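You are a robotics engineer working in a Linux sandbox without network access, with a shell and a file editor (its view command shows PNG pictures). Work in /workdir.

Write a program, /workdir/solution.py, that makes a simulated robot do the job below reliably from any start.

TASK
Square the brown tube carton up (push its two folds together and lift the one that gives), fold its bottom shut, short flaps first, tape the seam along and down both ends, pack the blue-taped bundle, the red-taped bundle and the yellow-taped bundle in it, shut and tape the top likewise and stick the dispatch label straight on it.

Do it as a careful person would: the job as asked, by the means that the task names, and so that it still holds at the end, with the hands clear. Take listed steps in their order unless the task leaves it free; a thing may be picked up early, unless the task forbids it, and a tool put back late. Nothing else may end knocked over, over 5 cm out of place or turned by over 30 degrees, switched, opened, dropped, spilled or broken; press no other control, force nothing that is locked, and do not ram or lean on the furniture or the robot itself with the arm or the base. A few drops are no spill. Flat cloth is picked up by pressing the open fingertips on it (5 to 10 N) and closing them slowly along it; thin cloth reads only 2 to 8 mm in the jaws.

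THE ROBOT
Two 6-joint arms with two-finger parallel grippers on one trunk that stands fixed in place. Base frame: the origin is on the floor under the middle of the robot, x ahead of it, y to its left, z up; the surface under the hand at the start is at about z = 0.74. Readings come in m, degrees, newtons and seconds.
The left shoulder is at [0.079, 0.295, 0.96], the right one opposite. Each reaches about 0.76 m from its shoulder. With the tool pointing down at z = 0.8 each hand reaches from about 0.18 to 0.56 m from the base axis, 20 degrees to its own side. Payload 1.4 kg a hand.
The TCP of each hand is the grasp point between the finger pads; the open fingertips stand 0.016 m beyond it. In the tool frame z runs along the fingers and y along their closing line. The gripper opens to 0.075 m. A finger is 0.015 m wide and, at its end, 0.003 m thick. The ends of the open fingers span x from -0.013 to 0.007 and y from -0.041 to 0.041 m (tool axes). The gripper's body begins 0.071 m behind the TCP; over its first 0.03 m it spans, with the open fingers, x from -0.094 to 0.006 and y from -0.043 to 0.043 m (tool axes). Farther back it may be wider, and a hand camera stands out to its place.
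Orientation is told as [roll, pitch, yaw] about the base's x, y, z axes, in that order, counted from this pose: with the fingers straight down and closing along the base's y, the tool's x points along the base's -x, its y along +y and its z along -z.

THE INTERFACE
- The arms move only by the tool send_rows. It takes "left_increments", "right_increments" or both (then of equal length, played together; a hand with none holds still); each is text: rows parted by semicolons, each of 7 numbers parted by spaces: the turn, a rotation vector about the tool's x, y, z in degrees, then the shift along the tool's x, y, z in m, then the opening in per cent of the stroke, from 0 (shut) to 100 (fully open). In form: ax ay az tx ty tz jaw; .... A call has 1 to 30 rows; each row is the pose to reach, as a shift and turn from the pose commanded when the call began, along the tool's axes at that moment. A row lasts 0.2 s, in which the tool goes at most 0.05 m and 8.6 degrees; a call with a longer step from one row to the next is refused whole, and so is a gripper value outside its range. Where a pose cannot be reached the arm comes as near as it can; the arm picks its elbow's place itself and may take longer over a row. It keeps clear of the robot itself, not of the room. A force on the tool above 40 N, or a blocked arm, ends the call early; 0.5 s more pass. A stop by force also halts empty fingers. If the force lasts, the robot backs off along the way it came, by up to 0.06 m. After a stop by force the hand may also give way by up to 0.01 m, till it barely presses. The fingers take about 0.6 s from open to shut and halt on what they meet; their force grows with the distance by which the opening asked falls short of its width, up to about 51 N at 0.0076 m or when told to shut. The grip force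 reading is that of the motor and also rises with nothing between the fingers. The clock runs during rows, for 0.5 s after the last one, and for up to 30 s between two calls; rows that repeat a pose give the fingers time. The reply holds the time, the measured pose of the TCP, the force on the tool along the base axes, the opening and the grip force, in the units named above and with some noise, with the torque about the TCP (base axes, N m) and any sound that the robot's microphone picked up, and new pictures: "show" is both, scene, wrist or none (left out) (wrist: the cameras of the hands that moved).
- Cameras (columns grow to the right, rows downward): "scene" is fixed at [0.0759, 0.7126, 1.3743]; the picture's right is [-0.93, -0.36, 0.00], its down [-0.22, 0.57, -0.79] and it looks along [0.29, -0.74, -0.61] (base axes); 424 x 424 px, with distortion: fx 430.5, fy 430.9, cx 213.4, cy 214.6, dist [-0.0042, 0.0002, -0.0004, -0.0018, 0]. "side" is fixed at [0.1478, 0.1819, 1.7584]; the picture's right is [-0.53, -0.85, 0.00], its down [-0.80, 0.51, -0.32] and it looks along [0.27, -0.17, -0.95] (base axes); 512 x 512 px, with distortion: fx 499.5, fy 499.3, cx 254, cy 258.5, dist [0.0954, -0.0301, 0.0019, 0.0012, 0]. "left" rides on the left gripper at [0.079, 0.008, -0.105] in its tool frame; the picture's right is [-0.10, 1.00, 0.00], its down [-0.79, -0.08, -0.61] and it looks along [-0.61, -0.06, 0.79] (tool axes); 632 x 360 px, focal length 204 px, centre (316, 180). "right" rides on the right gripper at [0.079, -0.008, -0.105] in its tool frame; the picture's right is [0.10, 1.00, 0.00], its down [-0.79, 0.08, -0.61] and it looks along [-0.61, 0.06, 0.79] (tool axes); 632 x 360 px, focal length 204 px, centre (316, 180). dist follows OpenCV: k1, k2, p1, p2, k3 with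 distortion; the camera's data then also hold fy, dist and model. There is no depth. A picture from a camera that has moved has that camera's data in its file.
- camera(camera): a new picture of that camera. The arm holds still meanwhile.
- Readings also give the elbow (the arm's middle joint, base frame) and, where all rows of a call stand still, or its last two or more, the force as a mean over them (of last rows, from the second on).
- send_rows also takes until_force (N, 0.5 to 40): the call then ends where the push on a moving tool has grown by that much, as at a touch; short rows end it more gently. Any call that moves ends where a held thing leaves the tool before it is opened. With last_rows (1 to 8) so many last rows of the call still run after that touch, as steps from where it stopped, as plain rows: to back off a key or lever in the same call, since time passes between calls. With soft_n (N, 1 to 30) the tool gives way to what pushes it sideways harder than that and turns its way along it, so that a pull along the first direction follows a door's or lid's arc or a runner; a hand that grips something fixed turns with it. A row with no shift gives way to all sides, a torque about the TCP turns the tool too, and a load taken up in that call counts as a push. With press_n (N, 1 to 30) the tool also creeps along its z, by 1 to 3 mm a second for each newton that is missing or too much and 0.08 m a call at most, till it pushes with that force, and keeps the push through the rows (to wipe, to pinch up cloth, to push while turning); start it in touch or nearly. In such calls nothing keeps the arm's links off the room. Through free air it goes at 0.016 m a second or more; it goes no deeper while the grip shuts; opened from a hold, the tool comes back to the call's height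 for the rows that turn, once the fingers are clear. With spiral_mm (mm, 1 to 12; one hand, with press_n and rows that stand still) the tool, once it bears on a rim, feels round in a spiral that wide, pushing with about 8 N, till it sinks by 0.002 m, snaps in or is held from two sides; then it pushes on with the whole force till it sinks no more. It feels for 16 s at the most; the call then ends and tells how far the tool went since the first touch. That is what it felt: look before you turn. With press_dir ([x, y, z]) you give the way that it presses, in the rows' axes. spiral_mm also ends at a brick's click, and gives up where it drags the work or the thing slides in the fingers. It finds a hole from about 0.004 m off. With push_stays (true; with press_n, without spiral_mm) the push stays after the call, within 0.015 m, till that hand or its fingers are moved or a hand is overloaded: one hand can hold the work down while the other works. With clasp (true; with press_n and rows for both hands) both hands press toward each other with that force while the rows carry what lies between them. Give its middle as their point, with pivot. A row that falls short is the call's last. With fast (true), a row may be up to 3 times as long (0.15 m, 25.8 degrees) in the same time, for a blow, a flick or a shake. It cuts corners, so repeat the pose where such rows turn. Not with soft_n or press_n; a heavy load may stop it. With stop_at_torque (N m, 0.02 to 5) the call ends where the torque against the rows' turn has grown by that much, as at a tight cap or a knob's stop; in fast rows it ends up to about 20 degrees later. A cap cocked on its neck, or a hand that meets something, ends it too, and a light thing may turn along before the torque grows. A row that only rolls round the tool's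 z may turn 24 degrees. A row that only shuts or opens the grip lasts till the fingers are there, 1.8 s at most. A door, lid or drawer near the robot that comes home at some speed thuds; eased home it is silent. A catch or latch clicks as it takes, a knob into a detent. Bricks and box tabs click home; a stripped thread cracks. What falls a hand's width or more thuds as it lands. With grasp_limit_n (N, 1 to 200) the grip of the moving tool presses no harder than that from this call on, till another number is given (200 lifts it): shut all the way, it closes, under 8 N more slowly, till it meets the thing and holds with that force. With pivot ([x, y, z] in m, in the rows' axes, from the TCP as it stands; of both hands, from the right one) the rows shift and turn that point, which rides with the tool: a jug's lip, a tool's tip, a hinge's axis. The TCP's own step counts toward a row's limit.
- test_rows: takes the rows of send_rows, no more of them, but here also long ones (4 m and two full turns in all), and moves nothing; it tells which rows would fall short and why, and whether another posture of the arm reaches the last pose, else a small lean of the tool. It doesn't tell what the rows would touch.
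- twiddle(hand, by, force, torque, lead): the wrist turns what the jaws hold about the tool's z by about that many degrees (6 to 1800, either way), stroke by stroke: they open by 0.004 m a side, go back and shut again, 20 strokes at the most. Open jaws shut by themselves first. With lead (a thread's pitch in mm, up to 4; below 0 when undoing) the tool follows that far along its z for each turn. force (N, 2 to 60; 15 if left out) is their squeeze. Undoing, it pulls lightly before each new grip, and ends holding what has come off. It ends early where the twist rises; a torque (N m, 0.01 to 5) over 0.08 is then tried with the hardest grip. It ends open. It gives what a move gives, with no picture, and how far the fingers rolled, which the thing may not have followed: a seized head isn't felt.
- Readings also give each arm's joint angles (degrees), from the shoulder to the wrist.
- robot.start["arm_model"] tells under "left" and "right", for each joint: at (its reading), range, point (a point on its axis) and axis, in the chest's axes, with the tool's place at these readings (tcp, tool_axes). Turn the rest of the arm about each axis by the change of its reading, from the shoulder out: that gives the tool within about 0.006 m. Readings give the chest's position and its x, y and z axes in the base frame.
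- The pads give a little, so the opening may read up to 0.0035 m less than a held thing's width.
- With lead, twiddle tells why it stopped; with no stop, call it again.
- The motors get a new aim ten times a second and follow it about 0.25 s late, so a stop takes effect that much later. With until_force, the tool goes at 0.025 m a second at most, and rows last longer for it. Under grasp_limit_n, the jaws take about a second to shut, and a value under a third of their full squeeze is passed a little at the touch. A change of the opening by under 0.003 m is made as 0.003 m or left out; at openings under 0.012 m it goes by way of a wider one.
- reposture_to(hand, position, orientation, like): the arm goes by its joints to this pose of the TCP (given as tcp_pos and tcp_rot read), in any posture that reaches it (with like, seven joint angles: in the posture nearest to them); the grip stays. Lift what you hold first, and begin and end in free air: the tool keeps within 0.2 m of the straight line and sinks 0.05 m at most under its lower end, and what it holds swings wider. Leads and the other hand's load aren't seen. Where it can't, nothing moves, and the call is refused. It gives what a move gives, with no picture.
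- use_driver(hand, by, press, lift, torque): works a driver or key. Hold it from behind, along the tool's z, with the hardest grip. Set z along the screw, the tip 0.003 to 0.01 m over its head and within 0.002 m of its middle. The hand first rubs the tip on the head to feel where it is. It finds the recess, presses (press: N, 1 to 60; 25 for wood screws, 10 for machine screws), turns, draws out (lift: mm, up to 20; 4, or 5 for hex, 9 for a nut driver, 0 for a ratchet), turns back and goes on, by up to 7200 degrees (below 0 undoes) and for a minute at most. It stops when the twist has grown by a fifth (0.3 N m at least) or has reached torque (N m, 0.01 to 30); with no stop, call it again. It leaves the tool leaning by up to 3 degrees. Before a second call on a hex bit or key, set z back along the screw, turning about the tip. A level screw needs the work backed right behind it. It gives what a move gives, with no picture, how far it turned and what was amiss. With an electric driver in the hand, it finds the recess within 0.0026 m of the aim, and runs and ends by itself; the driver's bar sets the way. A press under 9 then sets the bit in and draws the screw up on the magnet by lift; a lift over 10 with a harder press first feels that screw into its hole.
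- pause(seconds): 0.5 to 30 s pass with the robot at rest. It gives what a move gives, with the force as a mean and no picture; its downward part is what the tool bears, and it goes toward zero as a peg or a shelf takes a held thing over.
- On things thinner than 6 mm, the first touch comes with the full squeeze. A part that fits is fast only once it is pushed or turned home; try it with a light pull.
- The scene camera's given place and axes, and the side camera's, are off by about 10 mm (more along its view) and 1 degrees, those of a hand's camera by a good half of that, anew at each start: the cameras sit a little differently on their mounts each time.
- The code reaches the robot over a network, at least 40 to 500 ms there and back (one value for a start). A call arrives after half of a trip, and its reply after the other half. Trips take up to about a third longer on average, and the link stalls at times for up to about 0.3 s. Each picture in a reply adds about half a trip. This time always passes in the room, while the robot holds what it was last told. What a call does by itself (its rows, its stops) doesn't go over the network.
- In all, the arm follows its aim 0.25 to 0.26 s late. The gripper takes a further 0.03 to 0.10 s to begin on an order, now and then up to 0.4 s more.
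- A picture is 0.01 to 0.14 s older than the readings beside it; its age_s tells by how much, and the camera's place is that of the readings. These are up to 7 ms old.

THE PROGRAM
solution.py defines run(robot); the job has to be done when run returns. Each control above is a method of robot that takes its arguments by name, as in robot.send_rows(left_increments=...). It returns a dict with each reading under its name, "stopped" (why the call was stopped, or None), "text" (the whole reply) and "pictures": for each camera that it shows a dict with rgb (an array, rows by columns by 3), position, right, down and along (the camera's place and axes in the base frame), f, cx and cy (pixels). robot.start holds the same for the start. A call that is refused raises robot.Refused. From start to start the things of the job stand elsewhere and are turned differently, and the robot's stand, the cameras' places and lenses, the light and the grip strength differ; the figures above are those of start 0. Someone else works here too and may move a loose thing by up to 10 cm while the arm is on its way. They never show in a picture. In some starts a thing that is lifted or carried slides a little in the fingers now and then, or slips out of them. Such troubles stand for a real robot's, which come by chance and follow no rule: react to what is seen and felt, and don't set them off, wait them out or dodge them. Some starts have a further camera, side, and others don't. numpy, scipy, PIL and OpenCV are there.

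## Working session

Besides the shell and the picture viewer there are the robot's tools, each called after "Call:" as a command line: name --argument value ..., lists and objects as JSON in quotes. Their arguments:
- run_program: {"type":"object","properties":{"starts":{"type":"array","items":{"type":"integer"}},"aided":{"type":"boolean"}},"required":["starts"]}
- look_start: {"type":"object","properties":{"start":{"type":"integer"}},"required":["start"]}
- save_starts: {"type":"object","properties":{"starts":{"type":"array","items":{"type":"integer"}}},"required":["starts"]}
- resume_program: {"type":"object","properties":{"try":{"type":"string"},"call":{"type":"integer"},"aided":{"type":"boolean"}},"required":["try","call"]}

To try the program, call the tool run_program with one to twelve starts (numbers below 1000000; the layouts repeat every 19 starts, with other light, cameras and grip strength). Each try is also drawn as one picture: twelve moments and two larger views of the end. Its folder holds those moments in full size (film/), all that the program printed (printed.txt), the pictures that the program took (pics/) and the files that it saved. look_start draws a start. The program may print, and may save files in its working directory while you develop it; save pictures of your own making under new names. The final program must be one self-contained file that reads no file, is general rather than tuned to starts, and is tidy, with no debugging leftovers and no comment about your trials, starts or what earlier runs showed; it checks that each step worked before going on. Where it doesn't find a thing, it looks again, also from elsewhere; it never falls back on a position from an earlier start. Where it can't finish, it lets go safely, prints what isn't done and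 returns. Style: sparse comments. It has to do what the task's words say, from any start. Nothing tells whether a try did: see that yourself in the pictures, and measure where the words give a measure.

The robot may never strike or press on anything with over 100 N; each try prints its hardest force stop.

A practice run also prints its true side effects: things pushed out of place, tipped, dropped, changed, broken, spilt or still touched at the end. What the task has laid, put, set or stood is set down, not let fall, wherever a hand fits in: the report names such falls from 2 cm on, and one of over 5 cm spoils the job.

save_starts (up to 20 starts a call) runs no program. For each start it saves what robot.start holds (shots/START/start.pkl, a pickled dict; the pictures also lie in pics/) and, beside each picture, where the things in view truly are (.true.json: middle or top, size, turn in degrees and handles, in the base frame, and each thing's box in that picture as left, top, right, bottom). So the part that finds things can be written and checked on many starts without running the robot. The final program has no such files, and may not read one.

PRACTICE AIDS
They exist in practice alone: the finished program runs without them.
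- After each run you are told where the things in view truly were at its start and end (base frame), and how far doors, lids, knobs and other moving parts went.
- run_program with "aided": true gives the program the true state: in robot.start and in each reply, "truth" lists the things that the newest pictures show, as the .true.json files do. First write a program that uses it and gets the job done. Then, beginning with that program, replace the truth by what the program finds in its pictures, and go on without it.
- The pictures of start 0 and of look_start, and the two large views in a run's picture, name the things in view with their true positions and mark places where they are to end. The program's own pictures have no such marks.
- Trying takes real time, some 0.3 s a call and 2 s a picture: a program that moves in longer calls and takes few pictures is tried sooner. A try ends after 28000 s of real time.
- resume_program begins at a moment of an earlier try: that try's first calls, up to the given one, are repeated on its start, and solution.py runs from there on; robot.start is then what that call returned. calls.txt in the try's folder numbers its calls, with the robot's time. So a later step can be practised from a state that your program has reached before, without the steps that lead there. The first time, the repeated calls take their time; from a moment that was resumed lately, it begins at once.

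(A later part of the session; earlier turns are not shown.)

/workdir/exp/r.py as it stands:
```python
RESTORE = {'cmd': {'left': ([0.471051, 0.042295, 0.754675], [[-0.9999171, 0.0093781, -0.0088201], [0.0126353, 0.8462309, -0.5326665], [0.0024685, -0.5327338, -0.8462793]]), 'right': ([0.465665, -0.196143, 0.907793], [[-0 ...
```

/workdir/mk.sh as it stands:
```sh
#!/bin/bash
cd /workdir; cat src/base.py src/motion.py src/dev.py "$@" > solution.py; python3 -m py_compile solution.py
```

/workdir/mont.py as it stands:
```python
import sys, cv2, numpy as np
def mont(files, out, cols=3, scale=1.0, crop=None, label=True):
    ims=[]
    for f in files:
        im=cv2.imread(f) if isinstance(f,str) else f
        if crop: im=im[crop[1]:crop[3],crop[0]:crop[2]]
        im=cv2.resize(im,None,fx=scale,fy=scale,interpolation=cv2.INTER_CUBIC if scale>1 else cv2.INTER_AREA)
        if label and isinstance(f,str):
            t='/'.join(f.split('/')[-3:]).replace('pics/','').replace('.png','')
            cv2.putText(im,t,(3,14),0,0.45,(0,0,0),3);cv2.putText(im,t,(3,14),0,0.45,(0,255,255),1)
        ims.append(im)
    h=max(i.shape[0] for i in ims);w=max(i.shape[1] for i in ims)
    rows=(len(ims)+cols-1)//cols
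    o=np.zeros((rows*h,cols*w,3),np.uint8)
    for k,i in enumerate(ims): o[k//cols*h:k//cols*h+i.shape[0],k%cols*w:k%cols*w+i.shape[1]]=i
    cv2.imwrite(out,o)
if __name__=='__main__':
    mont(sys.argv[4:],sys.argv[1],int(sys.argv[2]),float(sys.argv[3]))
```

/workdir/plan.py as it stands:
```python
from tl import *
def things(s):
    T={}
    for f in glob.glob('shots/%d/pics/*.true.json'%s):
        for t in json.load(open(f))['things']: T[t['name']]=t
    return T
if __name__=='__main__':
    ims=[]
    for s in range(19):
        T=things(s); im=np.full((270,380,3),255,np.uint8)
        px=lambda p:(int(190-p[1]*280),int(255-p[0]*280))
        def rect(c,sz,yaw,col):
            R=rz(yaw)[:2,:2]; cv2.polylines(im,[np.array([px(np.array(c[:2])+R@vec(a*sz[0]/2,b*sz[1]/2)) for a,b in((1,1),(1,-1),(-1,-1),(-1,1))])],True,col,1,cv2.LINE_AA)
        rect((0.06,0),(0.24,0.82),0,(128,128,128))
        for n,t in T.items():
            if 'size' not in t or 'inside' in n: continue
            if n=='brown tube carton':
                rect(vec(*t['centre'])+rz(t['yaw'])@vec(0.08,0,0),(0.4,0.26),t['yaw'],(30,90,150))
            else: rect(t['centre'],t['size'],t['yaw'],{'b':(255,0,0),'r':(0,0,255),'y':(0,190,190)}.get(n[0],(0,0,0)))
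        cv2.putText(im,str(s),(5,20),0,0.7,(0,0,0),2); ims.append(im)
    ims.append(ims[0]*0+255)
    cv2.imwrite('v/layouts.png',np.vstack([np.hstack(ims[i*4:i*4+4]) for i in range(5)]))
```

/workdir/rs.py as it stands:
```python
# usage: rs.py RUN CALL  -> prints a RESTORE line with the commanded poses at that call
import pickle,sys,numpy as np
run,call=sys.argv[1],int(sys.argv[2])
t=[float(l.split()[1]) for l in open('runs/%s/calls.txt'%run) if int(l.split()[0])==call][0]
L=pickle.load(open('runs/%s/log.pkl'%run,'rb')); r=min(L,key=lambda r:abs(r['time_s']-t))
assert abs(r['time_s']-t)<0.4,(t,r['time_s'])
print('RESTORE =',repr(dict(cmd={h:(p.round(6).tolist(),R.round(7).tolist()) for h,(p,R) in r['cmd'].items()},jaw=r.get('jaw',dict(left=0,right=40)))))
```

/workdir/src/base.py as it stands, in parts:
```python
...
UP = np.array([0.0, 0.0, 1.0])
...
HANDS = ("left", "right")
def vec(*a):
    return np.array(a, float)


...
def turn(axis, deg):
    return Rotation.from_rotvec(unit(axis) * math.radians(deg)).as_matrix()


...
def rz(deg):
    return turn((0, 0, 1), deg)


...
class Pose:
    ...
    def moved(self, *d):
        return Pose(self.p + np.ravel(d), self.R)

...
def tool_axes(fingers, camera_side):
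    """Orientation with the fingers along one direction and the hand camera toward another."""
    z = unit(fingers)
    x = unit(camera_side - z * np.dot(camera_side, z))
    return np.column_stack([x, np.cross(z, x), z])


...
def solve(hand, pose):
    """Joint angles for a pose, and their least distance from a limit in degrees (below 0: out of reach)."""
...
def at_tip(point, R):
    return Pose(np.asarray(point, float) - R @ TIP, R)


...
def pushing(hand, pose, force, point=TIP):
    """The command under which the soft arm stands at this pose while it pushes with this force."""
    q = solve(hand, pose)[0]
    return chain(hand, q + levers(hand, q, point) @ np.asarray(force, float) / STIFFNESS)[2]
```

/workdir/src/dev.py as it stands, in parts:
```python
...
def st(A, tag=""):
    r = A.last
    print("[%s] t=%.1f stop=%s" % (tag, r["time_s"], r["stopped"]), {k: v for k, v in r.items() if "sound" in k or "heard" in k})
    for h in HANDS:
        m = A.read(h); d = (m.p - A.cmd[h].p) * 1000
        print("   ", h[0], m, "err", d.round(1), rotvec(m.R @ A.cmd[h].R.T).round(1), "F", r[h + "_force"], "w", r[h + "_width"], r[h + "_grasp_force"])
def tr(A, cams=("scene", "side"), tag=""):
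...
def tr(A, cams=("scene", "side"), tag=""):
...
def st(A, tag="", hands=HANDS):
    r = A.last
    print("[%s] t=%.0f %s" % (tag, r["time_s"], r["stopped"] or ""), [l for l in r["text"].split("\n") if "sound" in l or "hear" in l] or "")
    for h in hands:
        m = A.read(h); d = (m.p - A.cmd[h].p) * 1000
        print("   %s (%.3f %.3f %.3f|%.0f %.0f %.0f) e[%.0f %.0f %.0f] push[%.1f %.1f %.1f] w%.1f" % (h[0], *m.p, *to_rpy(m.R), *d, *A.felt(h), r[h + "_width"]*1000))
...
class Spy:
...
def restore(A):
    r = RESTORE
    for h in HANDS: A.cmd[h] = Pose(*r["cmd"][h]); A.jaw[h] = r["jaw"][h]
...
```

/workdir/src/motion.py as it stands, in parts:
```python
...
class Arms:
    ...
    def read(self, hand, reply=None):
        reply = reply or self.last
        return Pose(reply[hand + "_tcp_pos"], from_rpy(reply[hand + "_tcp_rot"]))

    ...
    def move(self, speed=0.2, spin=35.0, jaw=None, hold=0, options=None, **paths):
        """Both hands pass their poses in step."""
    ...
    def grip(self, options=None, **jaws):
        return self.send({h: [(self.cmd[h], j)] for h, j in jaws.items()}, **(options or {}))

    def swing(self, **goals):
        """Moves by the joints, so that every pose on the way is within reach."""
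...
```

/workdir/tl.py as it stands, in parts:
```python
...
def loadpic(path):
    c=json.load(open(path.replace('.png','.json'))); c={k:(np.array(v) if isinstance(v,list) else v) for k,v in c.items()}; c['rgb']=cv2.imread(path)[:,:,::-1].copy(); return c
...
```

Call:
resume_program --try "026_start5" --call 63 --aided true

```text
start 5: the program ran to its end; ended at 159 s after 28 calls; force stops 0; side effects: tube carton right is still touched; picture: runs/036_start5/film.png
truly, at the start (base frame, m): brown tube carton middle [0.46, -0.09, 0.742], turned -90.0 degrees; blue-taped bundle middle [0.435, 0.068, 0.758], turned 86.0 degrees; brown tube carton inside top [0.415, -0.09, 0.823], turned -90.0 degrees; red-taped bundle middle [0.426, 0.141, 0.758], turned -94.0 degrees; yellow-taped bundle middle [0.574, 0.281, 0.758], turned -51.0 degrees; dispatch label middle [0.685, -0.3, 0.815], turned -90.0 degrees; brown tube carton front bottom flap middle [0.369, -0.09, 0.742], turned to 0.0 degrees (shut 90.0, open 0.0); brown tube carton left bottom flap middle [0.373, -0.05, 0.748], turned to 0.0 degrees (shut 90.0, open 0.0); brown tube carton back bottom flap middle [0.369, -0.25, 0.751], turned to 0.0 degrees (shut 90.0, open 0.0); brown tube carton left wall middle [0.46, -0.05, 0.748], turned to 2.0 degrees (shut 90.0, open 0.0); brown tube carton back wall middle [0.46, -0.25, 0.751], turned to 178.0 degrees (shut 90.0, open 0.0); brown tube carton front top flap middle [0.551, -0.09, 0.742], turned to 0.0 degrees (shut 90.0, open 0.0); brown tube carton left top flap middle [0.547, -0.05, 0.748], turned to 0.0 degrees (shut 90.0, open 0.0); brown tube carton back top flap middle [0.551, -0.25, 0.751], turned to 0.0 degrees (shut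 90.0, open 0.0); leaflet middle [0.0, 0.799, 0.873], turned 0.0 degrees
truly, at the end (base frame, m): brown tube carton middle [0.368, -0.04, 0.742], turned -113.0 degrees; blue-taped bundle middle [0.37, 0.31, 0.758], turned 90.0 degrees; red-taped bundle middle [0.368, 0.38, 0.758], turned -90.0 degrees; yellow-taped bundle middle [0.58, 0.308, 0.758], turned -66.0 degrees; dispatch label middle [0.685, -0.3, 0.815], turned -90.0 degrees; brown tube carton right wall middle [0.332, -0.122, 0.818], turned to 113.8 degrees (shut 90.0, open 0.0); brown tube carton right bottom flap middle [0.252, -0.087, 0.817], turned to 1.2 degrees (shut 90.0, open 0.0); brown tube carton right top flap middle [0.412, -0.157, 0.817], turned to 0.0 degrees (shut 90.0, open 0.0); brown tube carton back wall middle [0.393, 0.019, 0.892], turned to 66.2 degrees (shut 90.0, open 0.0); brown tube carton back bottom flap middle [0.309, 0.055, 0.892], turned to -0.8 degrees (shut 90.0, open 0.0); brown tube carton back top flap middle [0.477, -0.017, 0.892], turned to -0.0 degrees (shut 90.0, open 0.0); brown tube carton front bottom flap middle [0.284, -0.004, 0.742], turned to 0.2 degrees (shut 90.0, open 0.0); brown tube carton left wall middle [0.429, 0.101, 0.816], turned to 113.8 degrees (shut 90.0, open 0.0); brown tube carton front top flap middle [0.451, -0.076, 0.742], turned to 0.8 degrees (shut 90.0, open 0.0); brown tube carton left bottom flap middle [0.348, 0.135, 0.816], turned to 0.9 degrees (shut 90.0, open 0.0); brown tube carton left top flap middle [0.509, 0.066, 0.816], turned to 0.1 degrees (shut 90.0, open 0.0)
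truly, parts that move: brown tube carton front bottom flap turns from 90 (shut) to 0 (open) degrees: 0 at the start, 0 to 0.2 on the way, 0.2 at the end; brown tube carton left bottom flap turns from 90 (shut) to 0 (open) degrees: 0 at the start, 0 to 1 on the way, 0.9 at the end; brown tube carton back bottom flap turns from 90 (shut) to 0 (open) degrees: 0 at the start, -0.9 to 0 on the way, -0.8 at the end; brown tube carton left wall turns from 90 (shut) to 0 (open) degrees: 2 at the start, 2 to 135 on the way, 113.8 at the end; brown tube carton back wall turns from 90 (shut) to 0 (open) degrees: 178 at the start, 45 to 178 on the way, 66.2 at the end; brown tube carton front top flap turns from 90 (shut) to 0 (open) degrees: 0 at the start, 0 to 0.8 on the way, 0.8 at the end; brown tube carton left top flap turns from 90 (shut) to 0 (open) degrees: 0 at the start, 0 to 0.1 on the way, 0.1 at the end; brown tube carton back top flap turns from 90 (shut) to 0 (open) degrees: 0 at the start, 0 to 0 on the way, -0 at the end
23] kb=-1 kt=0 kw=86 fb=0 lb=1 lt=0 lw=94 rb=1 rt=0 rw=94
UNREACHABLE right (0.4686 0.0335 0.8878 | -8.6 -8.3 1.3) [ 40.  72.  14.  93. -12.  39.] -25.6
UNREACHABLE right (0.4690 0.0445 0.8814 | -8.6 -8.3 1.3) [ 41.  73.  14.  92. -12.  40.] -28.3
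UNREACHABLE right (0.4693 0.0550 0.8741 | -8.6 -8.3 1.3) [ 42.  74.  14.  91. -12.  41.] -30.8
UNREACHABLE right (0.4697 0.0647 0.8658 | -8.6 -8.3 1.3) [ 42.  75.  14.  91. -12.  42.] -33.1
UNREACHABLE right (0.4700 0.0737 0.8568 | -8.6 -8.3 1.3) [ 43.  76.  14.  90. -12.  42.] -35.1
UNREACHABLE right (0.4703 0.0818 0.8470 | -8.6 -8.3 1.3) [ 43.  77.  14.  89. -12.  43.] -36.9
UNREACHABLE right (0.4705 0.0891 0.8366 | -8.6 -8.3 1.3) [ 44.  78.  14.  88. -12.  43.] -38.4
[150] t=126  
   r (0.455 0.056 0.881|-1 -19 -1) e[38 15 70] push[-4.0 -1.2 -9.0] w0.0
   T  ([0.467, 0.068, 0.748], -98.0, 3) None kb=-1 kt=-0 kw=45 fb=0 ft=1 lb=1 lt=0 lw=135 rb=1 rt=0 rw=135
UNREACHABLE right (0.4503 0.0748 0.8426 | -8.6 -8.3 1.3) [ 44.  77.  14.  89. -12.  44.] -27.1
UNREACHABLE right (0.4500 0.0676 0.8530 | -8.6 -8.3 1.3) [ 44.  76.  14.  90. -12.  43.] -25.7
UNREACHABLE right (0.4497 0.0594 0.8628 | -8.6 -8.3 1.3) [ 43.  75.  14.  91. -12.  43.] -24.0
UNREACHABLE right (0.4494 0.0504 0.8718 | -8.6 -8.3 1.3) [ 43.  74.  14.  92. -12.  42.] -22.1
UNREACHABLE right (0.4491 0.0407 0.8801 | -8.6 -8.3 1.3) [ 42.  73.  14.  93. -12.  41.] -19.9
UNREACHABLE right (0.4487 0.0303 0.8874 | -8.6 -8.3 1.3) [ 41.  72.  14.  94. -12.  40.] -17.5
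UNREACHABLE right (0.4483 0.0192 0.8938 | -8.6 -8.3 1.3) [ 40.  71.  14.  94. -12.  39.] -14.9
UNREACHABLE right (0.4479 0.0077 0.8992 | -8.6 -8.3 1.3) [ 39.  70.  14.  95. -12.  39.] -12.0
UNREACHABLE right (0.4475 -0.0055 0.9037 | -3.8 -8.5 0.6) [37. 69. 14. 93. -8. 36.] -4.9
   T rest ([0.438, 0.017, 0.742], -101.0, 1) None kb=-1 kt=-0 kw=89 fb=0 ft=1 lb=1 lt=0 lw=91 rb=1 rt=0 rw=91
   T again ([0.417, 0.0, 0.742], -104.0, 0) None kb=-1 kt=-0 kw=58 fb=0 ft=1 lb=1 lt=0 lw=122 rb=1 rt=0 rw=122
UNREACHABLE right (0.4156 0.0409 0.8019 | -8.6 -8.3 1.3) [ 44.  72.  30.  77. -12.  44.] 0.6
[165] t=143  
   r (0.417 -0.004 0.876|-16 -10 4) e[4 -45 84] push[2.0 5.7 -23.3] w0.0
   T  ([0.408, -0.011, 0.742], -104.0, 0) None kb=-1 kt=-0 kw=45 fb=0 ft=1 lb=1 lt=0 lw=135 rb=1 rt=0 rw=135
   T rest ([0.372, -0.046, 0.742], -111.0, 0) None kb=-1 kt=-0 kw=87 fb=0 ft=1 lb=1 lt=0 lw=93 rb=1 rt=0 rw=93
   T again ([0.368, -0.04, 0.742], -113.0, 0) None kb=-1 kt=-0 kw=66 fb=0 ft=1 lb=1 lt=0 lw=114 rb=1 rt=0 rw=114
```

```bash
cd /workdir; grep -v UNREACH runs/036_start5/printed.txt | cut -c1-170; cat runs/036_start5/calls.txt | tail -29 | tr '\n' ';'
```

```text
[lean] t=98  
   l (0.475 0.056 0.754|-55 -0 0) e[2 6 -1] push[0.4 -2.5 0.4] w0.0
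   r (0.464 -0.205 0.908|16 0 0) e[-2 -9 0] push[0.0 1.3 0.5] w0.0
   T  ([0.473, -0.08, 0.744], -92.0, 0) None kb=-1 kt=0 kw=89 fb=0 ft=1 lb=1 lt=0 lw=91 rb=1 rt=0 rw=91
[115] t=101  
   l (0.475 0.056 0.754|-55 -0 0) e[2 6 -1] push[0.3 -2.3 0.5] w0.0
   r (0.464 -0.140 0.893|-8 -8 1) e[-1 -6 4] push[-0.1 0.9 -0.0] w0.0
   T  ([0.473, -0.08, 0.744], -92.0, 1) None kb=-1 kt=0 kw=64 fb=0 ft=1 lb=1 lt=0 lw=116 rb=1 rt=0 rw=116
[down] t=102  
   l (0.475 0.056 0.754|-55 -0 0) e[2 6 -1] push[0.4 -2.5 0.4] w0.0
   r (0.464 -0.141 0.889|-9 -8 1) e[0 -5 6] push[0.1 0.6 -1.6] w0.0
   T  ([0.473, -0.08, 0.744], -92.0, 1) None kb=-1 kt=0 kw=64 fb=0 ft=0 lb=1 lt=0 lw=116 rb=1 rt=0 rw=116
[alone] t=106  
   r (0.464 -0.141 0.888|-9 -8 1) e[0 -5 6] push[0.1 0.7 -1.8] w0.0
   T  ([0.471, -0.061, 0.742], -91.0, 0) None kb=-1 kt=0 kw=72 fb=0 ft=0 lb=1 lt=0 lw=108 rb=1 rt=0 rw=108
[135] t=108  
   r (0.463 -0.103 0.861|-9 -7 2) e[-1 -4 5] push[0.0 0.4 0.0] w0.0
   T  ([0.472, -0.025, 0.742], -92.0, 0) None kb=-1 kt=0 kw=66 fb=0 ft=0 lb=1 lt=0 lw=114 rb=1 rt=0 rw=114
   T rest ([0.481, 0.083, 0.742], -95.0, 0) None kb=-1 kt=0 kw=123 fb=0 ft=0 lb=1 lt=0 lw=57 rb=1 rt=0 rw=57
   T again ([0.484, 0.116, 0.742], -95.0, 0) [0.44, 0.12, 0.823] kb=-1 kt=0 kw=86 fb=0 lb=1 lt=0 lw=94 rb=1 rt=0 rw=94
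[150] t=126  
   r (0.455 0.056 0.881|-1 -19 -1) e[38 15 70] push[-4.0 -1.2 -9.0] w0.0
   T  ([0.467, 0.068, 0.748], -98.0, 3) None kb=-1 kt=-0 kw=45 fb=0 ft=1 lb=1 lt=0 lw=135 rb=1 rt=0 rw=135
   T rest ([0.438, 0.017, 0.742], -101.0, 1) None kb=-1 kt=-0 kw=89 fb=0 ft=1 lb=1 lt=0 lw=91 rb=1 rt=0 rw=91
   T again ([0.417, 0.0, 0.742], -104.0, 0) None kb=-1 kt=-0 kw=58 fb=0 ft=1 lb=1 lt=0 lw=122 rb=1 rt=0 rw=122
[165] t=143  
   r (0.417 -0.004 0.876|-16 -10 4) e[4 -45 84] push[2.0 5.7 -23.3] w0.0
   T  ([0.408, -0.011, 0.742], -104.0, 0) None kb=-1 kt=-0 kw=45 fb=0 ft=1 lb=1 lt=0 lw=135 rb=1 rt=0 rw=135
   T rest ([0.372, -0.046, 0.742], -111.0, 0) None kb=-1 kt=-0 kw=87 fb=0 ft=1 lb=1 lt=0 lw=93 rb=1 rt=0 rw=93
   T again ([0.368, -0.04, 0.742], -113.0, 0) None kb=-1 kt=-0 kw=66 fb=0 ft=1 lb=1 lt=0 lw=114 rb=1 rt=0 rw=114
63 96.3 s send_rows;64 97.8 s send_rows;65 98.0 s camera;66 100.8 s send_rows;67 101.0 s camera;68 102.1 s send_rows;69 102.3 s camera;70 106.1 s send_rows;71 106.3 s camera;72 108.5 s send_rows;73 108.7 s camera;74 115.3 s send_rows;75 115.5 s camera;76 122.3 s send_rows;77 123.3 s send_rows;78 123.5 s camera;79 125.9 s send_rows;80 126.1 s camera;81 132.0 s send_rows;82 132.2 s camera;83 137.8 s send_rows;84 138.1 s camera;85 142.9 s send_rows;86 143.2 s camera;87 150.0 s send_rows;88 152.7 s send_rows;89 152.9 s camera;90 158.6 s send_rows;91 158.8 s camera;
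```

```bash
cd /workdir
cat > t.py <<'E'
from plan import *
ims=[]
for s in range(19):
    fs=glob.glob('shots/%d/pics/*side.png'%s)+glob.glob('shots/%d/pics/*scene.png'%s)
    im=None
    for f in fs:
        c=loadpic(f); r=rect(c,Pose((0,0,0),rz(-90)),-0.8,0.85,0.0,0.95,0.74,0.0042)
        im=r if im is None else np.where(im.sum(2,keepdims=True)==0,r,im)
    im=np.ascontiguousarray(im)
    for y in np.arange(-0.8,0.81,0.2):
        for x in np.arange(0.2,0.9,0.2): cv2.circle(im,(int((-y+0.8)/0.0042),int((0.95-x)/0.0042)),2 if abs(y)>0.01 else 3,(0,255,255),-1)
    cv2.putText(im,str(s),(5,20),0,0.7,(0,255,255),2); ims.append(im)
ims.append(ims[0]*0)
cv2.imwrite('v/a.png',np.vstack([np.hstack(ims[i*4:i*4+4]) for i in range(5)]))
E
python3 t.py
```

```text
(no output)
```

View /workdir/v/a.png

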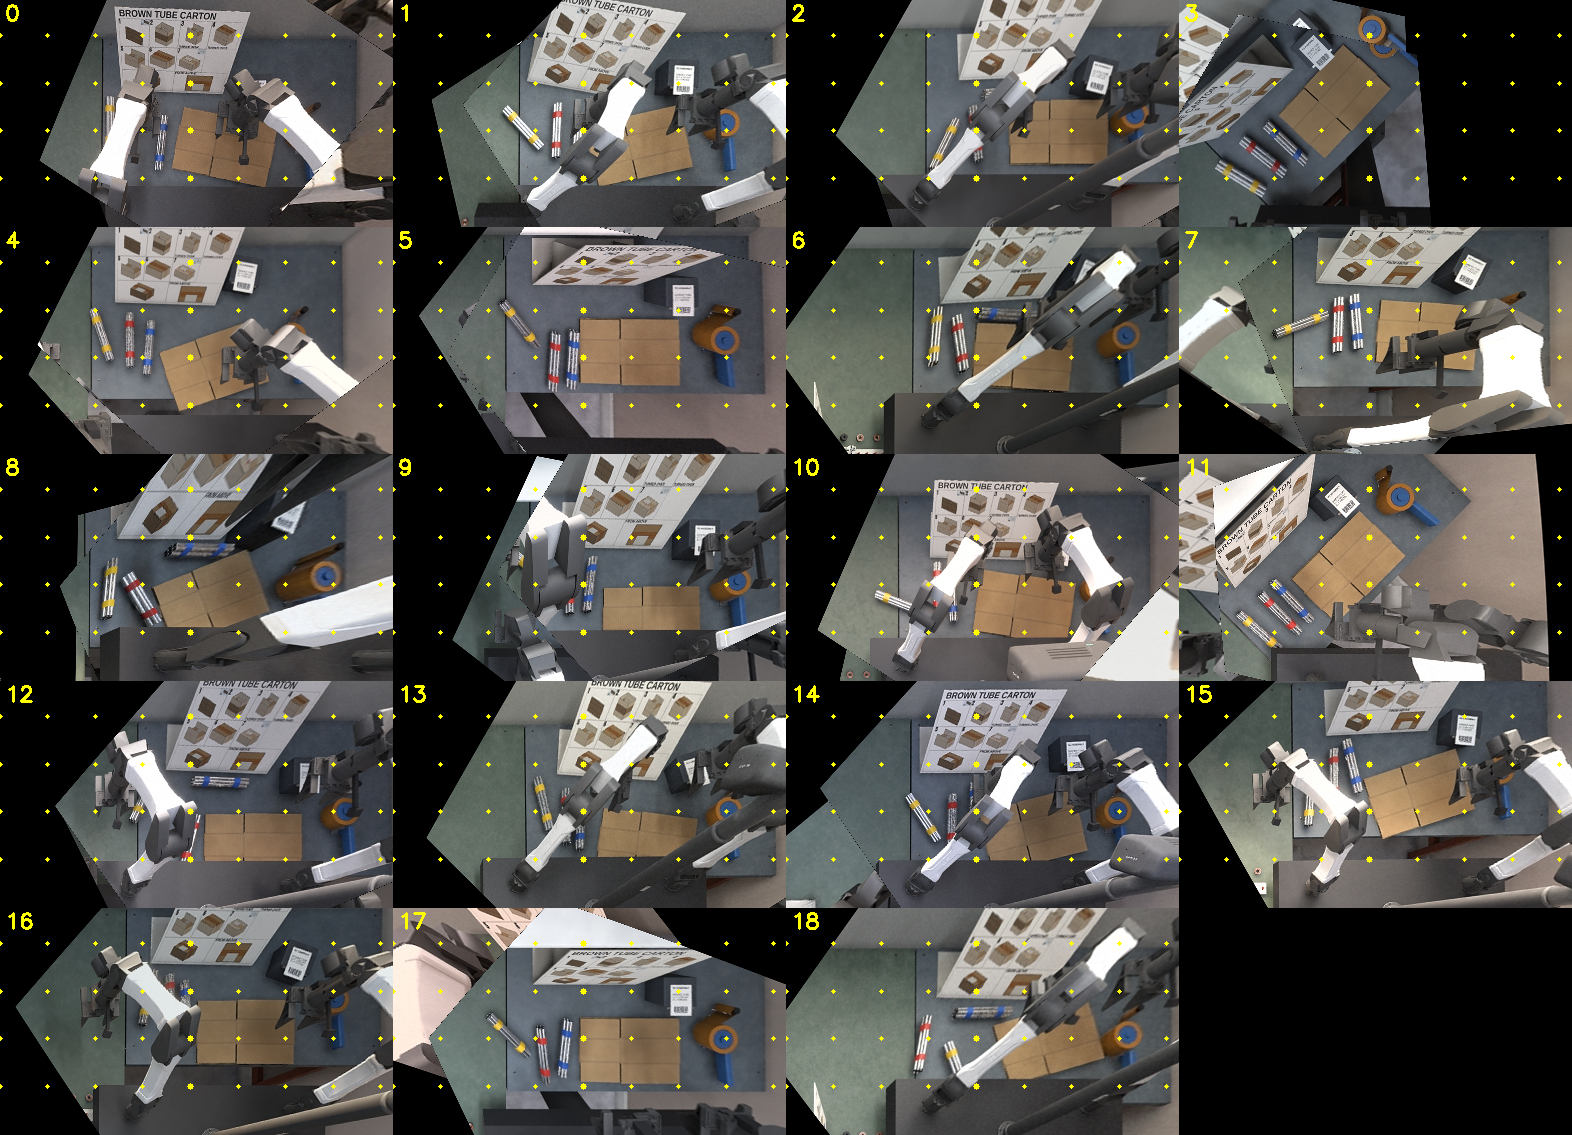

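```bash
cd /workdir; python3 rs.py 036_start5 81 > exp/r.py; cat > exp/up.py <<'E'

def clasp_plan(centre, axis, half, turn_deg, lift, end):
    """axis points to the robot's left; returns carton motions and the best hand poses"""
    steps = [(0,0,0),(0.15,0.5,0.1),(0.33,0.9,0.3),(0.5,1,0.5),(0.67,1,0.7),(0.85,1,0.9),(1,0.8,1),(1,0,1)]
    moves = []
    for t,l,e in steps:
        c = centre + e*(end-centre); c[2] = centre[2] + (end[2]-centre[2])*t + lift*l
        R = turn(axis, turn_deg*t); moves.append(Pose(c - R@centre, R))
    out = {}
    for h, s in (('left',1),('right',-1)):
        best = (-99,)
        n = axis*s; back = np.cross(UP, axis)
        for off in (20,25,30):
            for psi in range(0,60,10):
                side = back*math.cos(math.radians(psi)) + UP*math.sin(math.radians(psi))
                f = -(n*math.cos(math.radians(off)) + side*math.sin(math.radians(off)))
                for cam in (1,-1):
                    g = at_tip(centre+n*half, tool_axes(f, side*cam))
                    m = min(solve(h, M@g)[1] for M in moves)
                    if m > best[0]: best = (m, off, psi, cam, g)
        print(h, best); out[h] = best[-1]
    return moves, out

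def run(robot):
    robot = Spy(robot); A = Arms(robot); restore(A)
    r = A.read('right'); A.move(right=r.moved(0,-0.08,0.04), speed=0.1)
    T = tr(A, ('left','scene')); c = T['brown tube carton']; C = Pose(c['centre'], rz(c['yaw']))
    ax = -C.R[:,0]; centre = C@vec(0,0,0.082)
    moves, g = clasp_plan(centre, ax, 0.1236, 90, 0.05, vec(0.40,centre[1],0.8705))
    s = dict(left=1,right=-1)
    A.swing(**{h: g[h].moved(ax*s[h]*0.05+UP*0.05) for h in HANDS}); A.grip(left=65,right=65)
    A.move(speed=0.1, **{h: g[h].moved(ax*s[h]*0.015) for h in HANDS}); st(A,'near'); tr(A,('left',))
    def both(M, f, up=0): return {h: pushing(h, M@g[h], -ax*s[h]*f+UP*up) for h in HANDS}
    A.move(speed=0.04, **both(moves[0],6)); st(A,'clasp'); tr(A,('left',))
    for part in (moves[1:4], moves[4:7], moves[7:]):
        P = [both(M,6,0.5) for M in part]
        A.move(speed=0.06, spin=20, **{h:[p[h] for p in P] for h in HANDS}); st(A,'turn'); tr(A,('left','scene'))
    A.move(speed=0.04, **{h: (moves[-1]@g[h]).moved(ax*s[h]*0.03) for h in HANDS}); st(A,'free'); tr(A,('left','scene'))
E
./mk.sh exp/r.py exp/up.py
```

```text
(no output)
```

Call:
resume_program --try "036_start5" --call 81 --aided true

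```text
start 5: the program ran to its end; ended at 157 s after 21 calls; force stops 0; side effects: tube carton back is still touched; picture: runs/037_start5/film.png
truly, at the start (base frame, m): brown tube carton middle [0.46, -0.09, 0.742], turned -90.0 degrees; blue-taped bundle middle [0.435, 0.068, 0.758], turned 86.0 degrees; brown tube carton inside top [0.415, -0.09, 0.823], turned -90.0 degrees; red-taped bundle middle [0.426, 0.141, 0.758], turned -94.0 degrees; yellow-taped bundle middle [0.574, 0.281, 0.758], turned -51.0 degrees; dispatch label middle [0.685, -0.3, 0.815], turned -90.0 degrees; brown tube carton front bottom flap middle [0.369, -0.09, 0.742], turned to 0.0 degrees (shut 90.0, open 0.0); brown tube carton left bottom flap middle [0.373, -0.05, 0.748], turned to 0.0 degrees (shut 90.0, open 0.0); brown tube carton back bottom flap middle [0.369, -0.25, 0.751], turned to 0.0 degrees (shut 90.0, open 0.0); brown tube carton left wall middle [0.46, -0.05, 0.748], turned to 2.0 degrees (shut 90.0, open 0.0); brown tube carton back wall middle [0.46, -0.25, 0.751], turned to 178.0 degrees (shut 90.0, open 0.0); brown tube carton front top flap middle [0.551, -0.09, 0.742], turned to 0.0 degrees (shut 90.0, open 0.0); brown tube carton left top flap middle [0.547, -0.05, 0.748], turned to 0.0 degrees (shut 90.0, open 0.0); brown tube carton back top flap middle [0.551, -0.25, 0.751], turned to 0.0 degrees (shut 90.0, open 0.0); leaflet middle [0.0, 0.799, 0.873], turned 0.0 degrees
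truly, at the end (base frame, m): brown tube carton middle [0.349, -0.01, 0.742], turned -85.0 degrees; blue-taped bundle middle [0.37, 0.31, 0.758], turned 90.0 degrees; red-taped bundle middle [0.368, 0.38, 0.758], turned -90.0 degrees; yellow-taped bundle middle [0.58, 0.308, 0.758], turned -66.0 degrees; dispatch label middle [0.685, -0.3, 0.815], turned -90.0 degrees; brown tube carton back wall middle [0.354, -0.061, 0.897], turned to 108.6 degrees (shut 90.0, open 0.0); brown tube carton left top flap middle [0.427, 0.093, 0.82], turned to 1.4 degrees (shut 90.0, open 0.0); brown tube carton right wall middle [0.362, -0.157, 0.819], turned to 71.4 degrees (shut 90.0, open 0.0); brown tube carton back top flap middle [0.445, -0.052, 0.897], turned to 0.1 degrees (shut 90.0, open 0.0); brown tube carton right top flap middle [0.449, -0.148, 0.819], turned to 0.9 degrees (shut 90.0, open 0.0); brown tube carton left wall middle [0.34, 0.086, 0.82], turned to 71.4 degrees (shut 90.0, open 0.0); brown tube carton back bottom flap middle [0.263, -0.069, 0.897], turned to -0.3 degrees (shut 90.0, open 0.0); brown tube carton right bottom flap middle [0.275, -0.164, 0.819], turned to 1.2 degrees (shut 90.0, open 0.0); brown tube carton left bottom flap middle [0.253, 0.077, 0.82], turned to 0.9 degrees (shut 90.0, open 0.0); brown tube carton front top flap middle [0.44, -0.002, 0.742], turned to 0.8 degrees (shut 90.0, open 0.0); brown tube carton front bottom flap middle [0.258, -0.019, 0.742], turned to 0.9 degrees (shut 90.0, open 0.0)
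truly, parts that move: brown tube carton front bottom flap turns from 90 (shut) to 0 (open) degrees: 0 at the start, 0 to 1 on the way, 0.9 at the end; brown tube carton left bottom flap turns from 90 (shut) to 0 (open) degrees: 0 at the start, 0 to 1 on the way, 0.9 at the end; brown tube carton back bottom flap turns from 90 (shut) to 0 (open) degrees: 0 at the start, -0.9 to 0 on the way, -0.3 at the end; brown tube carton left wall turns from 90 (shut) to 0 (open) degrees: 2 at the start, 2 to 135 on the way, 71.4 at the end; brown tube carton back wall turns from 90 (shut) to 0 (open) degrees: 178 at the start, 45 to 178 on the way, 108.6 at the end; brown tube carton front top flap turns from 90 (shut) to 0 (open) degrees: 0 at the start, 0 to 1.3 on the way, 0.8 at the end; brown tube carton left top flap turns from 90 (shut) to 0 (open) degrees: 0 at the start, 0 to 3.7 on the way, 1.4 at the end; brown tube carton back top flap turns from 90 (shut) to 0 (open) degrees: 0 at the start, 0 to 0.1 on the way, 0.1 at the end
   T  ([0.44, 0.015, 0.742], -99.0, 0) None kb=-1 kt=-0 kw=99 fb=0 ft=1 lb=1 lt=0 lw=81 rb=1 rt=0 rw=81
left (np.float64(12.598896245364813), 30, 10, 1, (0.4519 0.1513 0.8257 | -85.0 8.6 21.4))
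right (np.float64(15.162380100390124), 30, 40, -1, (0.4136 -0.1210 0.8280 | -67.2 -33.8 134.0))
[near] t=142  
   l (0.454 0.166 0.826|-85 9 21) e[-0 0 1] push[-0.0 -0.2 -0.3] w48.8
   r (0.410 -0.136 0.829|-67 -34 134) e[-1 0 1] push[0.8 0.7 -0.4] w49.2
   T  ([0.44, 0.015, 0.742], -99.0, 0) None kb=-1 kt=-0 kw=99 fb=0 ft=1 lb=1 lt=0 lw=81 rb=1 rt=0 rw=81
[clasp] t=144  
   l (0.453 0.154 0.827|-85 8 22) e[13 16 2] push[-0.9 -7.6 -2.2] w48.8
   r (0.410 -0.119 0.828|-67 -34 134) e[2 -18 -12] push[2.8 7.5 -1.7] w49.2
   T  ([0.441, 0.013, 0.742], -100.0, 0) None kb=-1 kt=-0 kw=90 fb=0 ft=1 lb=1 lt=0 lw=90 rb=1 rt=0 rw=90
[turn] t=148  
   l (0.435 0.151 0.901|-54 45 36) e[7 13 -10] push[-0.5 -6.5 0.8] w48.8
   r (0.396 -0.115 0.908|-13 -61 93) e[-2 -11 -10] push[-0.3 2.4 1.6] w49.2
   T  ([0.379, -0.016, 0.744], -101.0, 1) None kb=-0 kt=0 kw=75 fb=1 ft=1 lb=1 lt=0 lw=105 rb=1 rt=0 rw=105
[turn] t=152  
   l (0.421 0.138 0.929|21 61 99) e[2 1 2] push[-0.5 -0.4 -0.1] w48.8
   r (0.386 -0.106 0.932|64 -46 30) e[1 2 6] push[-1.1 -1.3 -0.1] w49.2
   T  ([0.349, -0.01, 0.742], -85.0, 0) None kb=-0 kt=0 kw=96 fb=1 ft=1 lb=1 lt=1 lw=84 rb=1 rt=1 rw=84
[turn] t=154  
   l (0.421 0.138 0.890|22 61 99) e[2 1 4] push[0.3 -1.1 -1.0] w48.8
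   r (0.388 -0.097 0.929|72 -48 23) e[3 10 42] push[0.3 1.0 -7.9] w48.5
   T  ([0.349, -0.01, 0.742], -85.0, 1) None kb=-0 kt=0 kw=92 fb=1 ft=1 lb=1 lt=4 lw=88 rb=1 rt=1 rw=88
[free] t=157  
   l (0.428 0.178 0.881|19 59 98) e[1 -1 1] push[-0.5 0.7 0.3] w48.8
   r (0.389 -0.141 0.921|69 -46 22) e[11 11 45] push[-1.7 2.2 -10.8] w48.5
   T  ([0.349, -0.01, 0.742], -85.0, 0) None kb=-0 kt=0 kw=109 fb=1 ft=1 lb=1 lt=1 lw=71 rb=1 rt=1 rw=71
```

```bash
cd /workdir; ls runs/037_start5/pics | grep png | tr '\n' ' '; python3 mont.py v/a.png 3 0.9 $(ls runs/037_start5/pics/*left.png | sed -n '2,4p') runs/037_start5/film/0[3-8]*
```

```text
108_left.png 109_scene.png 114_left.png 116_left.png 118_left.png 119_scene.png 121_left.png 122_scene.png 124_left.png 125_scene.png 127_left.png 128_scene.png 
```

View /workdir/v/a.png

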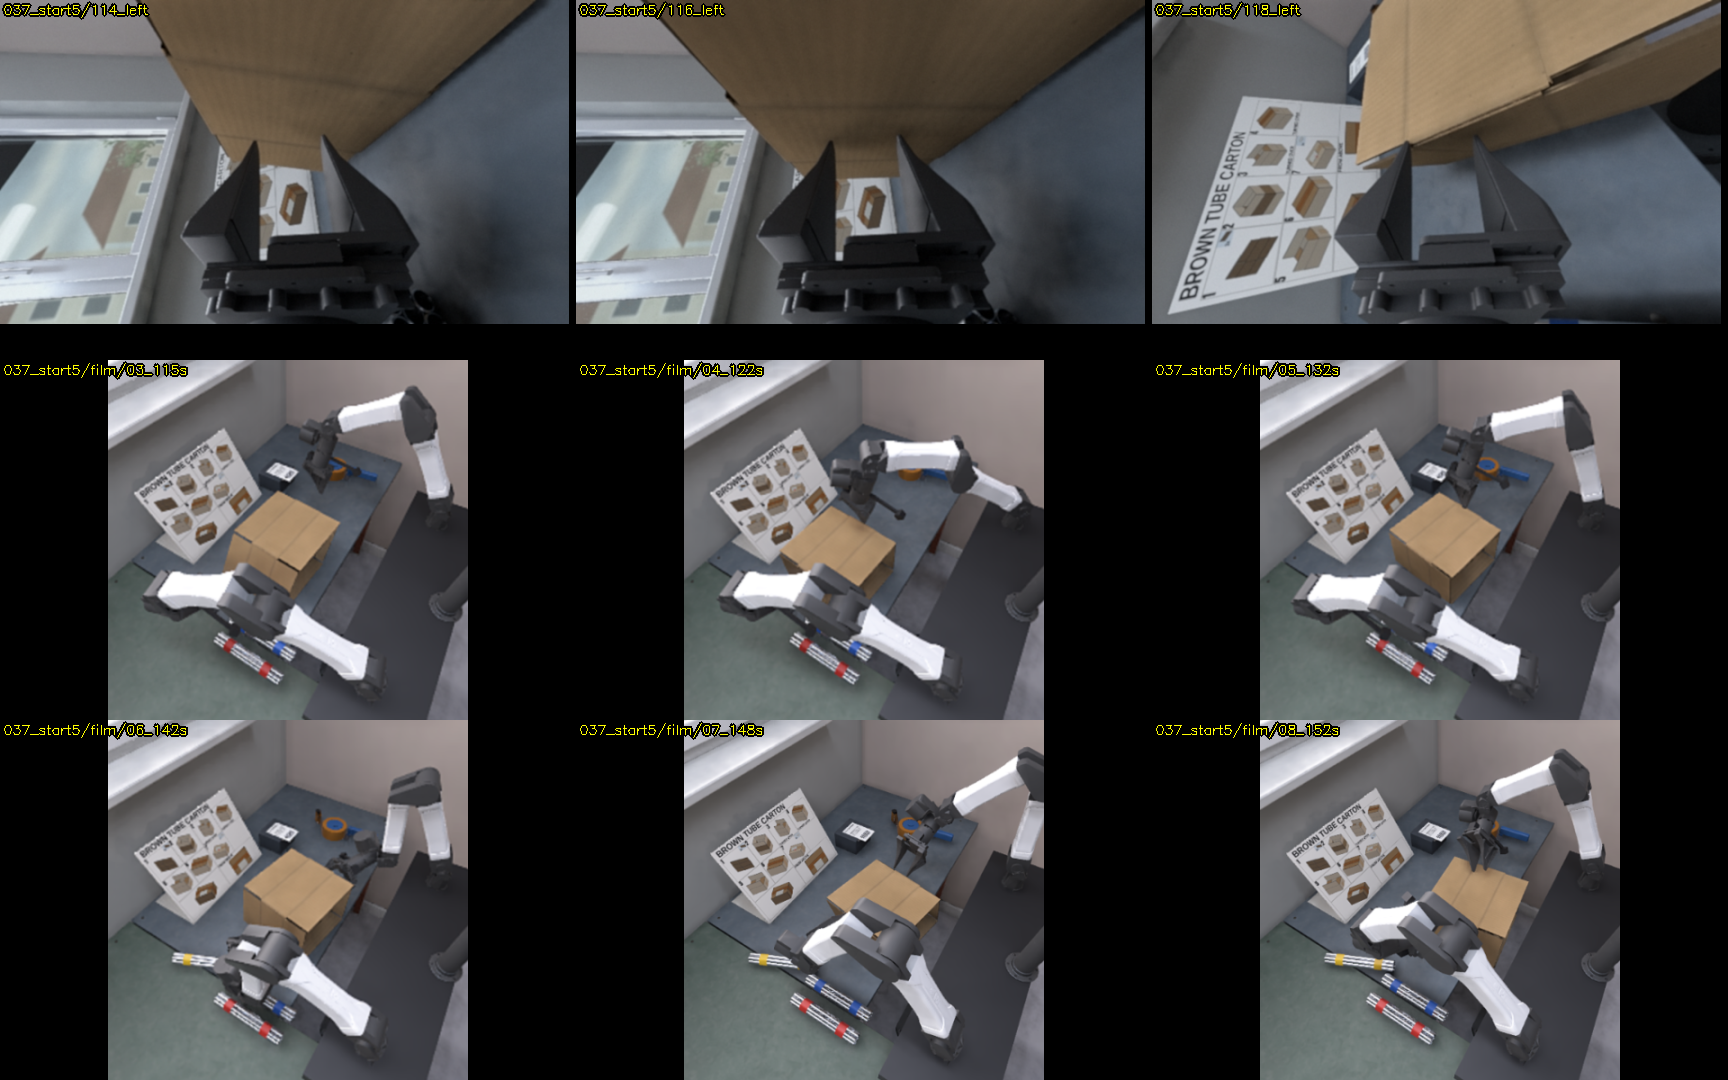

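```bash
cd /workdir; grep send runs/037_start5/calls.txt | tail -10 | tr '\n' ';'; python3 - <<'E'
s=open('exp/up.py').read()
i=s.index("    for part in")
s2=s[:i]+'''    for dz in (0.01,0.03,0.05):
        A.move(speed=0.04, **both(Pose((0,0,dz)),6,0.5)); st(A,'lift'); tr(A,('left',))
    for a in (10,20,35):
        R = turn(ax,a); M = Pose(centre+UP*0.06-R@centre, R)
        A.move(speed=0.04, spin=15, **both(M,6,0.5)); st(A,'turn'); tr(A,('left',))
'''
open('exp/up2.py','w').write(s2)
E
./mk.sh exp/r.py exp/up2.py
```

```text
81 132.0 s send_rows;82 133.7 s send_rows;85 138.8 s send_rows;86 140.2 s send_rows;87 141.7 s send_rows;89 143.7 s send_rows;91 147.5 s send_rows;94 151.8 s send_rows;97 154.0 s send_rows;100 156.6 s send_rows;
```

Call:
resume_program --try "036_start5" --call 81 --aided true

```text
start 5: the program ran to its end; ended at 155 s after 21 calls; force stops 0; side effects: tube carton right is still touched; tube carton left is still touched; picture: runs/038_start5/film.png
truly, at the start (base frame, m): brown tube carton middle [0.46, -0.09, 0.742], turned -90.0 degrees; blue-taped bundle middle [0.435, 0.068, 0.758], turned 86.0 degrees; brown tube carton inside top [0.415, -0.09, 0.823], turned -90.0 degrees; red-taped bundle middle [0.426, 0.141, 0.758], turned -94.0 degrees; yellow-taped bundle middle [0.574, 0.281, 0.758], turned -51.0 degrees; dispatch label middle [0.685, -0.3, 0.815], turned -90.0 degrees; brown tube carton front bottom flap middle [0.369, -0.09, 0.742], turned to 0.0 degrees (shut 90.0, open 0.0); brown tube carton left bottom flap middle [0.373, -0.05, 0.748], turned to 0.0 degrees (shut 90.0, open 0.0); brown tube carton back bottom flap middle [0.369, -0.25, 0.751], turned to 0.0 degrees (shut 90.0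, open 0.0); brown tube carton left wall middle [0.46, -0.05, 0.748], turned to 2.0 degrees (shut 90.0, open 0.0); brown tube carton back wall middle [0.46, -0.25, 0.751], turned to 178.0 degrees (shut 90.0, open 0.0); brown tube carton front top flap middle [0.551, -0.09, 0.742], turned to 0.0 degrees (shut 90.0, open 0.0); brown tube carton left top flap middle [0.547, -0.05, 0.748], turned to 0.0 degrees (shut 90.0, open 0.0); brown tube carton back top flap middle [0.551, -0.25, 0.751], turned to 0.0 degrees (shut 90.0, open 0.0); leaflet middle [0.0, 0.799, 0.873], turned 0.0 degrees
truly, at the end (base frame, m): blue-taped bundle middle [0.37, 0.31, 0.758], turned 90.0 degrees; red-taped bundle middle [0.368, 0.38, 0.758], turned -90.0 degrees; yellow-taped bundle middle [0.58, 0.308, 0.758], turned -66.0 degrees; dispatch label middle [0.685, -0.3, 0.815], turned -90.0 degrees; brown tube carton left wall middle [0.452, 0.117, 0.887], turned to 120.1 degrees (shut 90.0, open 0.0); brown tube carton right wall middle [0.407, -0.112, 0.822], turned to 120.1 degrees (shut 90.0, open 0.0); brown tube carton left bottom flap middle [0.366, 0.133, 0.888], turned to 0.9 degrees (shut 90.0, open 0.0); brown tube carton left top flap middle [0.537, 0.101, 0.887], turned to 0.1 degrees (shut 90.0, open 0.0); brown tube carton right top flap middle [0.493, -0.129, 0.821], turned to 0.0 degrees (shut 90.0, open 0.0); brown tube carton right bottom flap middle [0.322, -0.095, 0.821], turned to 1.2 degrees (shut 90.0, open 0.0); brown tube carton back wall middle [0.433, 0.021, 0.934], turned to 59.9 degrees (shut 90.0, open 0.0); brown tube carton back bottom flap middle [0.343, 0.038, 0.934], turned to -0.8 degrees (shut 90.0, open 0.0); brown tube carton back top flap middle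 [0.523, 0.004, 0.934], turned to -0.0 degrees (shut 90.0, open 0.0); brown tube carton front top flap middle [0.515, -0.034, 0.776], turned to 1.2 degrees (shut 90.0, open 0.0); brown tube carton front bottom flap middle [0.336, 0.001, 0.775], turned to 0.2 degrees (shut 90.0, open 0.0); label feeder middle [0.711, -0.3, 0.777], turned -90.0 degrees
truly, parts that move: brown tube carton front bottom flap turns from 90 (shut) to 0 (open) degrees: 0 at the start, 0 to 0.2 on the way, 0.2 at the end; brown tube carton left bottom flap turns from 90 (shut) to 0 (open) degrees: 0 at the start, 0 to 0.9 on the way, 0.9 at the end; brown tube carton back bottom flap turns from 90 (shut) to 0 (open) degrees: 0 at the start, -0.8 to 0 on the way, -0.8 at the end; brown tube carton left wall turns from 90 (shut) to 0 (open) degrees: 2 at the start, 2 to 120.1 on the way, 120.1 at the end; brown tube carton back wall turns from 90 (shut) to 0 (open) degrees: 178 at the start, 59.9 to 178 on the way, 59.9 at the end; brown tube carton front top flap turns from 90 (shut) to 0 (open) degrees: 0 at the start, 0 to 1.3 on the way, 1.2 at the end; brown tube carton left top flap turns from 90 (shut) to 0 (open) degrees: 0 at the start, 0 to 0.1 on the way, 0.1 at the end; brown tube carton back top flap turns from 90 (shut) to 0 (open) degrees: 0 at the start, 0 to 0 on the way, -0 at the end
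, 0.023, 0.823] kb=-1 kt=-0 kw=99 ft=1 lb=1 lt=0 lw=81 rb=1 rt=0 rw=81
left (np.float64(10.28828663850129), 30, 10, 1, (0.4533 0.1520 0.8257 | -85.0 8.6 20.4))
right (np.float64(14.398621213321547), 25, 50, -1, (0.4117 -0.1203 0.8278 | -63.3 -44.0 134.0))
[near] t=141  
   l (0.455 0.167 0.827|-85 9 20) e[-1 0 1] push[0.7 -0.4 1.2] w48.8
   r (0.408 -0.135 0.829|-63 -44 134) e[-1 0 1] push[0.5 0.5 -0.1] w49.2
   T  ([0.439, 0.016, 0.742], -100.0, 0) [0.395, 0.023, 0.823] kb=-1 kt=-0 kw=99 fb=0 lb=1 lt=0 lw=81 rb=1 rt=0 rw=81
[clasp] t=143  
   l (0.453 0.155 0.827|-85 8 20) e[12 16 1] push[-0.5 -7.8 -1.0] w48.8
   r (0.407 -0.119 0.827|-63 -45 135) e[0 -16 -13] push[3.0 7.4 -2.0] w49.2
   T  ([0.439, 0.014, 0.742], -100.0, 0) [0.395, 0.022, 0.823] kb=-1 kt=-0 kw=90 fb=0 lb=1 lt=0 lw=90 rb=1 rt=0 rw=90
[lift] t=145  
   l (0.453 0.156 0.835|-85 8 20) e[12 16 -2] push[-0.6 -8.0 -0.5] w48.8
   r (0.410 -0.119 0.838|-63 -44 134) e[2 -17 -15] push[1.0 5.9 0.2] w49.2
   T  ([0.438, 0.014, 0.745], -101.0, 2) [0.394, 0.019, 0.827] kb=-1 kt=-0 kw=88 fb=0 lb=1 lt=0 lw=92 rb=1 rt=0 rw=92
[lift] t=147  
   l (0.454 0.154 0.855|-85 8 20) e[12 15 -2] push[-1.0 -7.2 -0.8] w48.8
   r (0.412 -0.119 0.859|-64 -44 135) e[3 -17 -14] push[1.0 5.6 0.3] w49.2
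   T  ([0.439, 0.013, 0.756], -101.0, 7) [0.393, 0.012, 0.837] kb=-1 kt=-0 kw=83 fb=0 lb=1 lt=0 lw=97 rb=1 rt=0 rw=97
[lift] t=148  
   l (0.454 0.152 0.875|-85 9 20) e[12 13 -2] push[-1.3 -5.9 -1.2] w48.8
   r (0.411 -0.117 0.880|-64 -44 136) e[3 -15 -12] push[1.4 5.7 -0.4] w49.2
   T  ([0.438, 0.012, 0.766], -101.0, 11) [0.391, 0.005, 0.846] kb=-1 kt=-0 kw=78 fb=0 lb=1 lt=0 lw=102 rb=1 rt=0 rw=102
[turn] t=150  
   l (0.452 0.151 0.889|-80 18 21) e[10 12 -2] push[-1.5 -5.3 -1.0] w48.8
   r (0.410 -0.115 0.891|-56 -52 130) e[1 -12 -12] push[-0.5 3.2 0.7] w49.2
   T  ([0.439, 0.007, 0.771], -102.0, 14) [0.391, -0.003, 0.85] kb=-1 kt=-0 kw=73 fb=0 lb=1 lt=0 lw=107 rb=1 rt=0 rw=107
[turn] t=152  
   l (0.452 0.150 0.889|-75 27 23) e[8 11 -4] push[-2.5 -4.4 -1.4] w48.8
   r (0.411 -0.111 0.898|-45 -59 122) e[0 -7 -5] push[0.4 2.7 0.5] w49.2
   T  ([0.434, -0.005, 0.77], -104.0, 13) [0.386, -0.012, 0.849] kb=-1 kt=-0 kw=68 ft=1 lb=1 lt=0 lw=112 rb=1 rt=0 rw=112
[turn] t=154  
   l (0.451 0.145 0.895|-65 39 27) e[4 7 -1] push[-0.2 -3.2 -0.0] w48.8
   r (0.415 -0.107 0.903|-20 -67 101) e[1 -3 -0] push[-0.4 0.7 0.4] w49.2
   T  ([0.426, -0.016, 0.775], -101.0, 16) None kb=-1 kt=-0 kw=60 fb=0 ft=1 lb=1 lt=0 lw=120 rb=1 rt=0 rw=120
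```

```bash
cd /workdir; sed -i 's/for cam in (1,-1):/for cam in (1,):/' exp/up.py exp/up2.py; python3 - <<'E'
s=open('exp/up2.py').read()
s=s.replace("(0.01,0.03,0.05)","(0.02,0.05)").replace("(10,20,35)","(20,45,70,90)").replace("st(A,'near'); tr(A,('left',))","").replace("centre+UP*0.06","centre+UP*0.085")
open('exp/up2.py','w').write(s)
E
./mk.sh exp/r.py exp/up2.py
```

```text
(no output)
```

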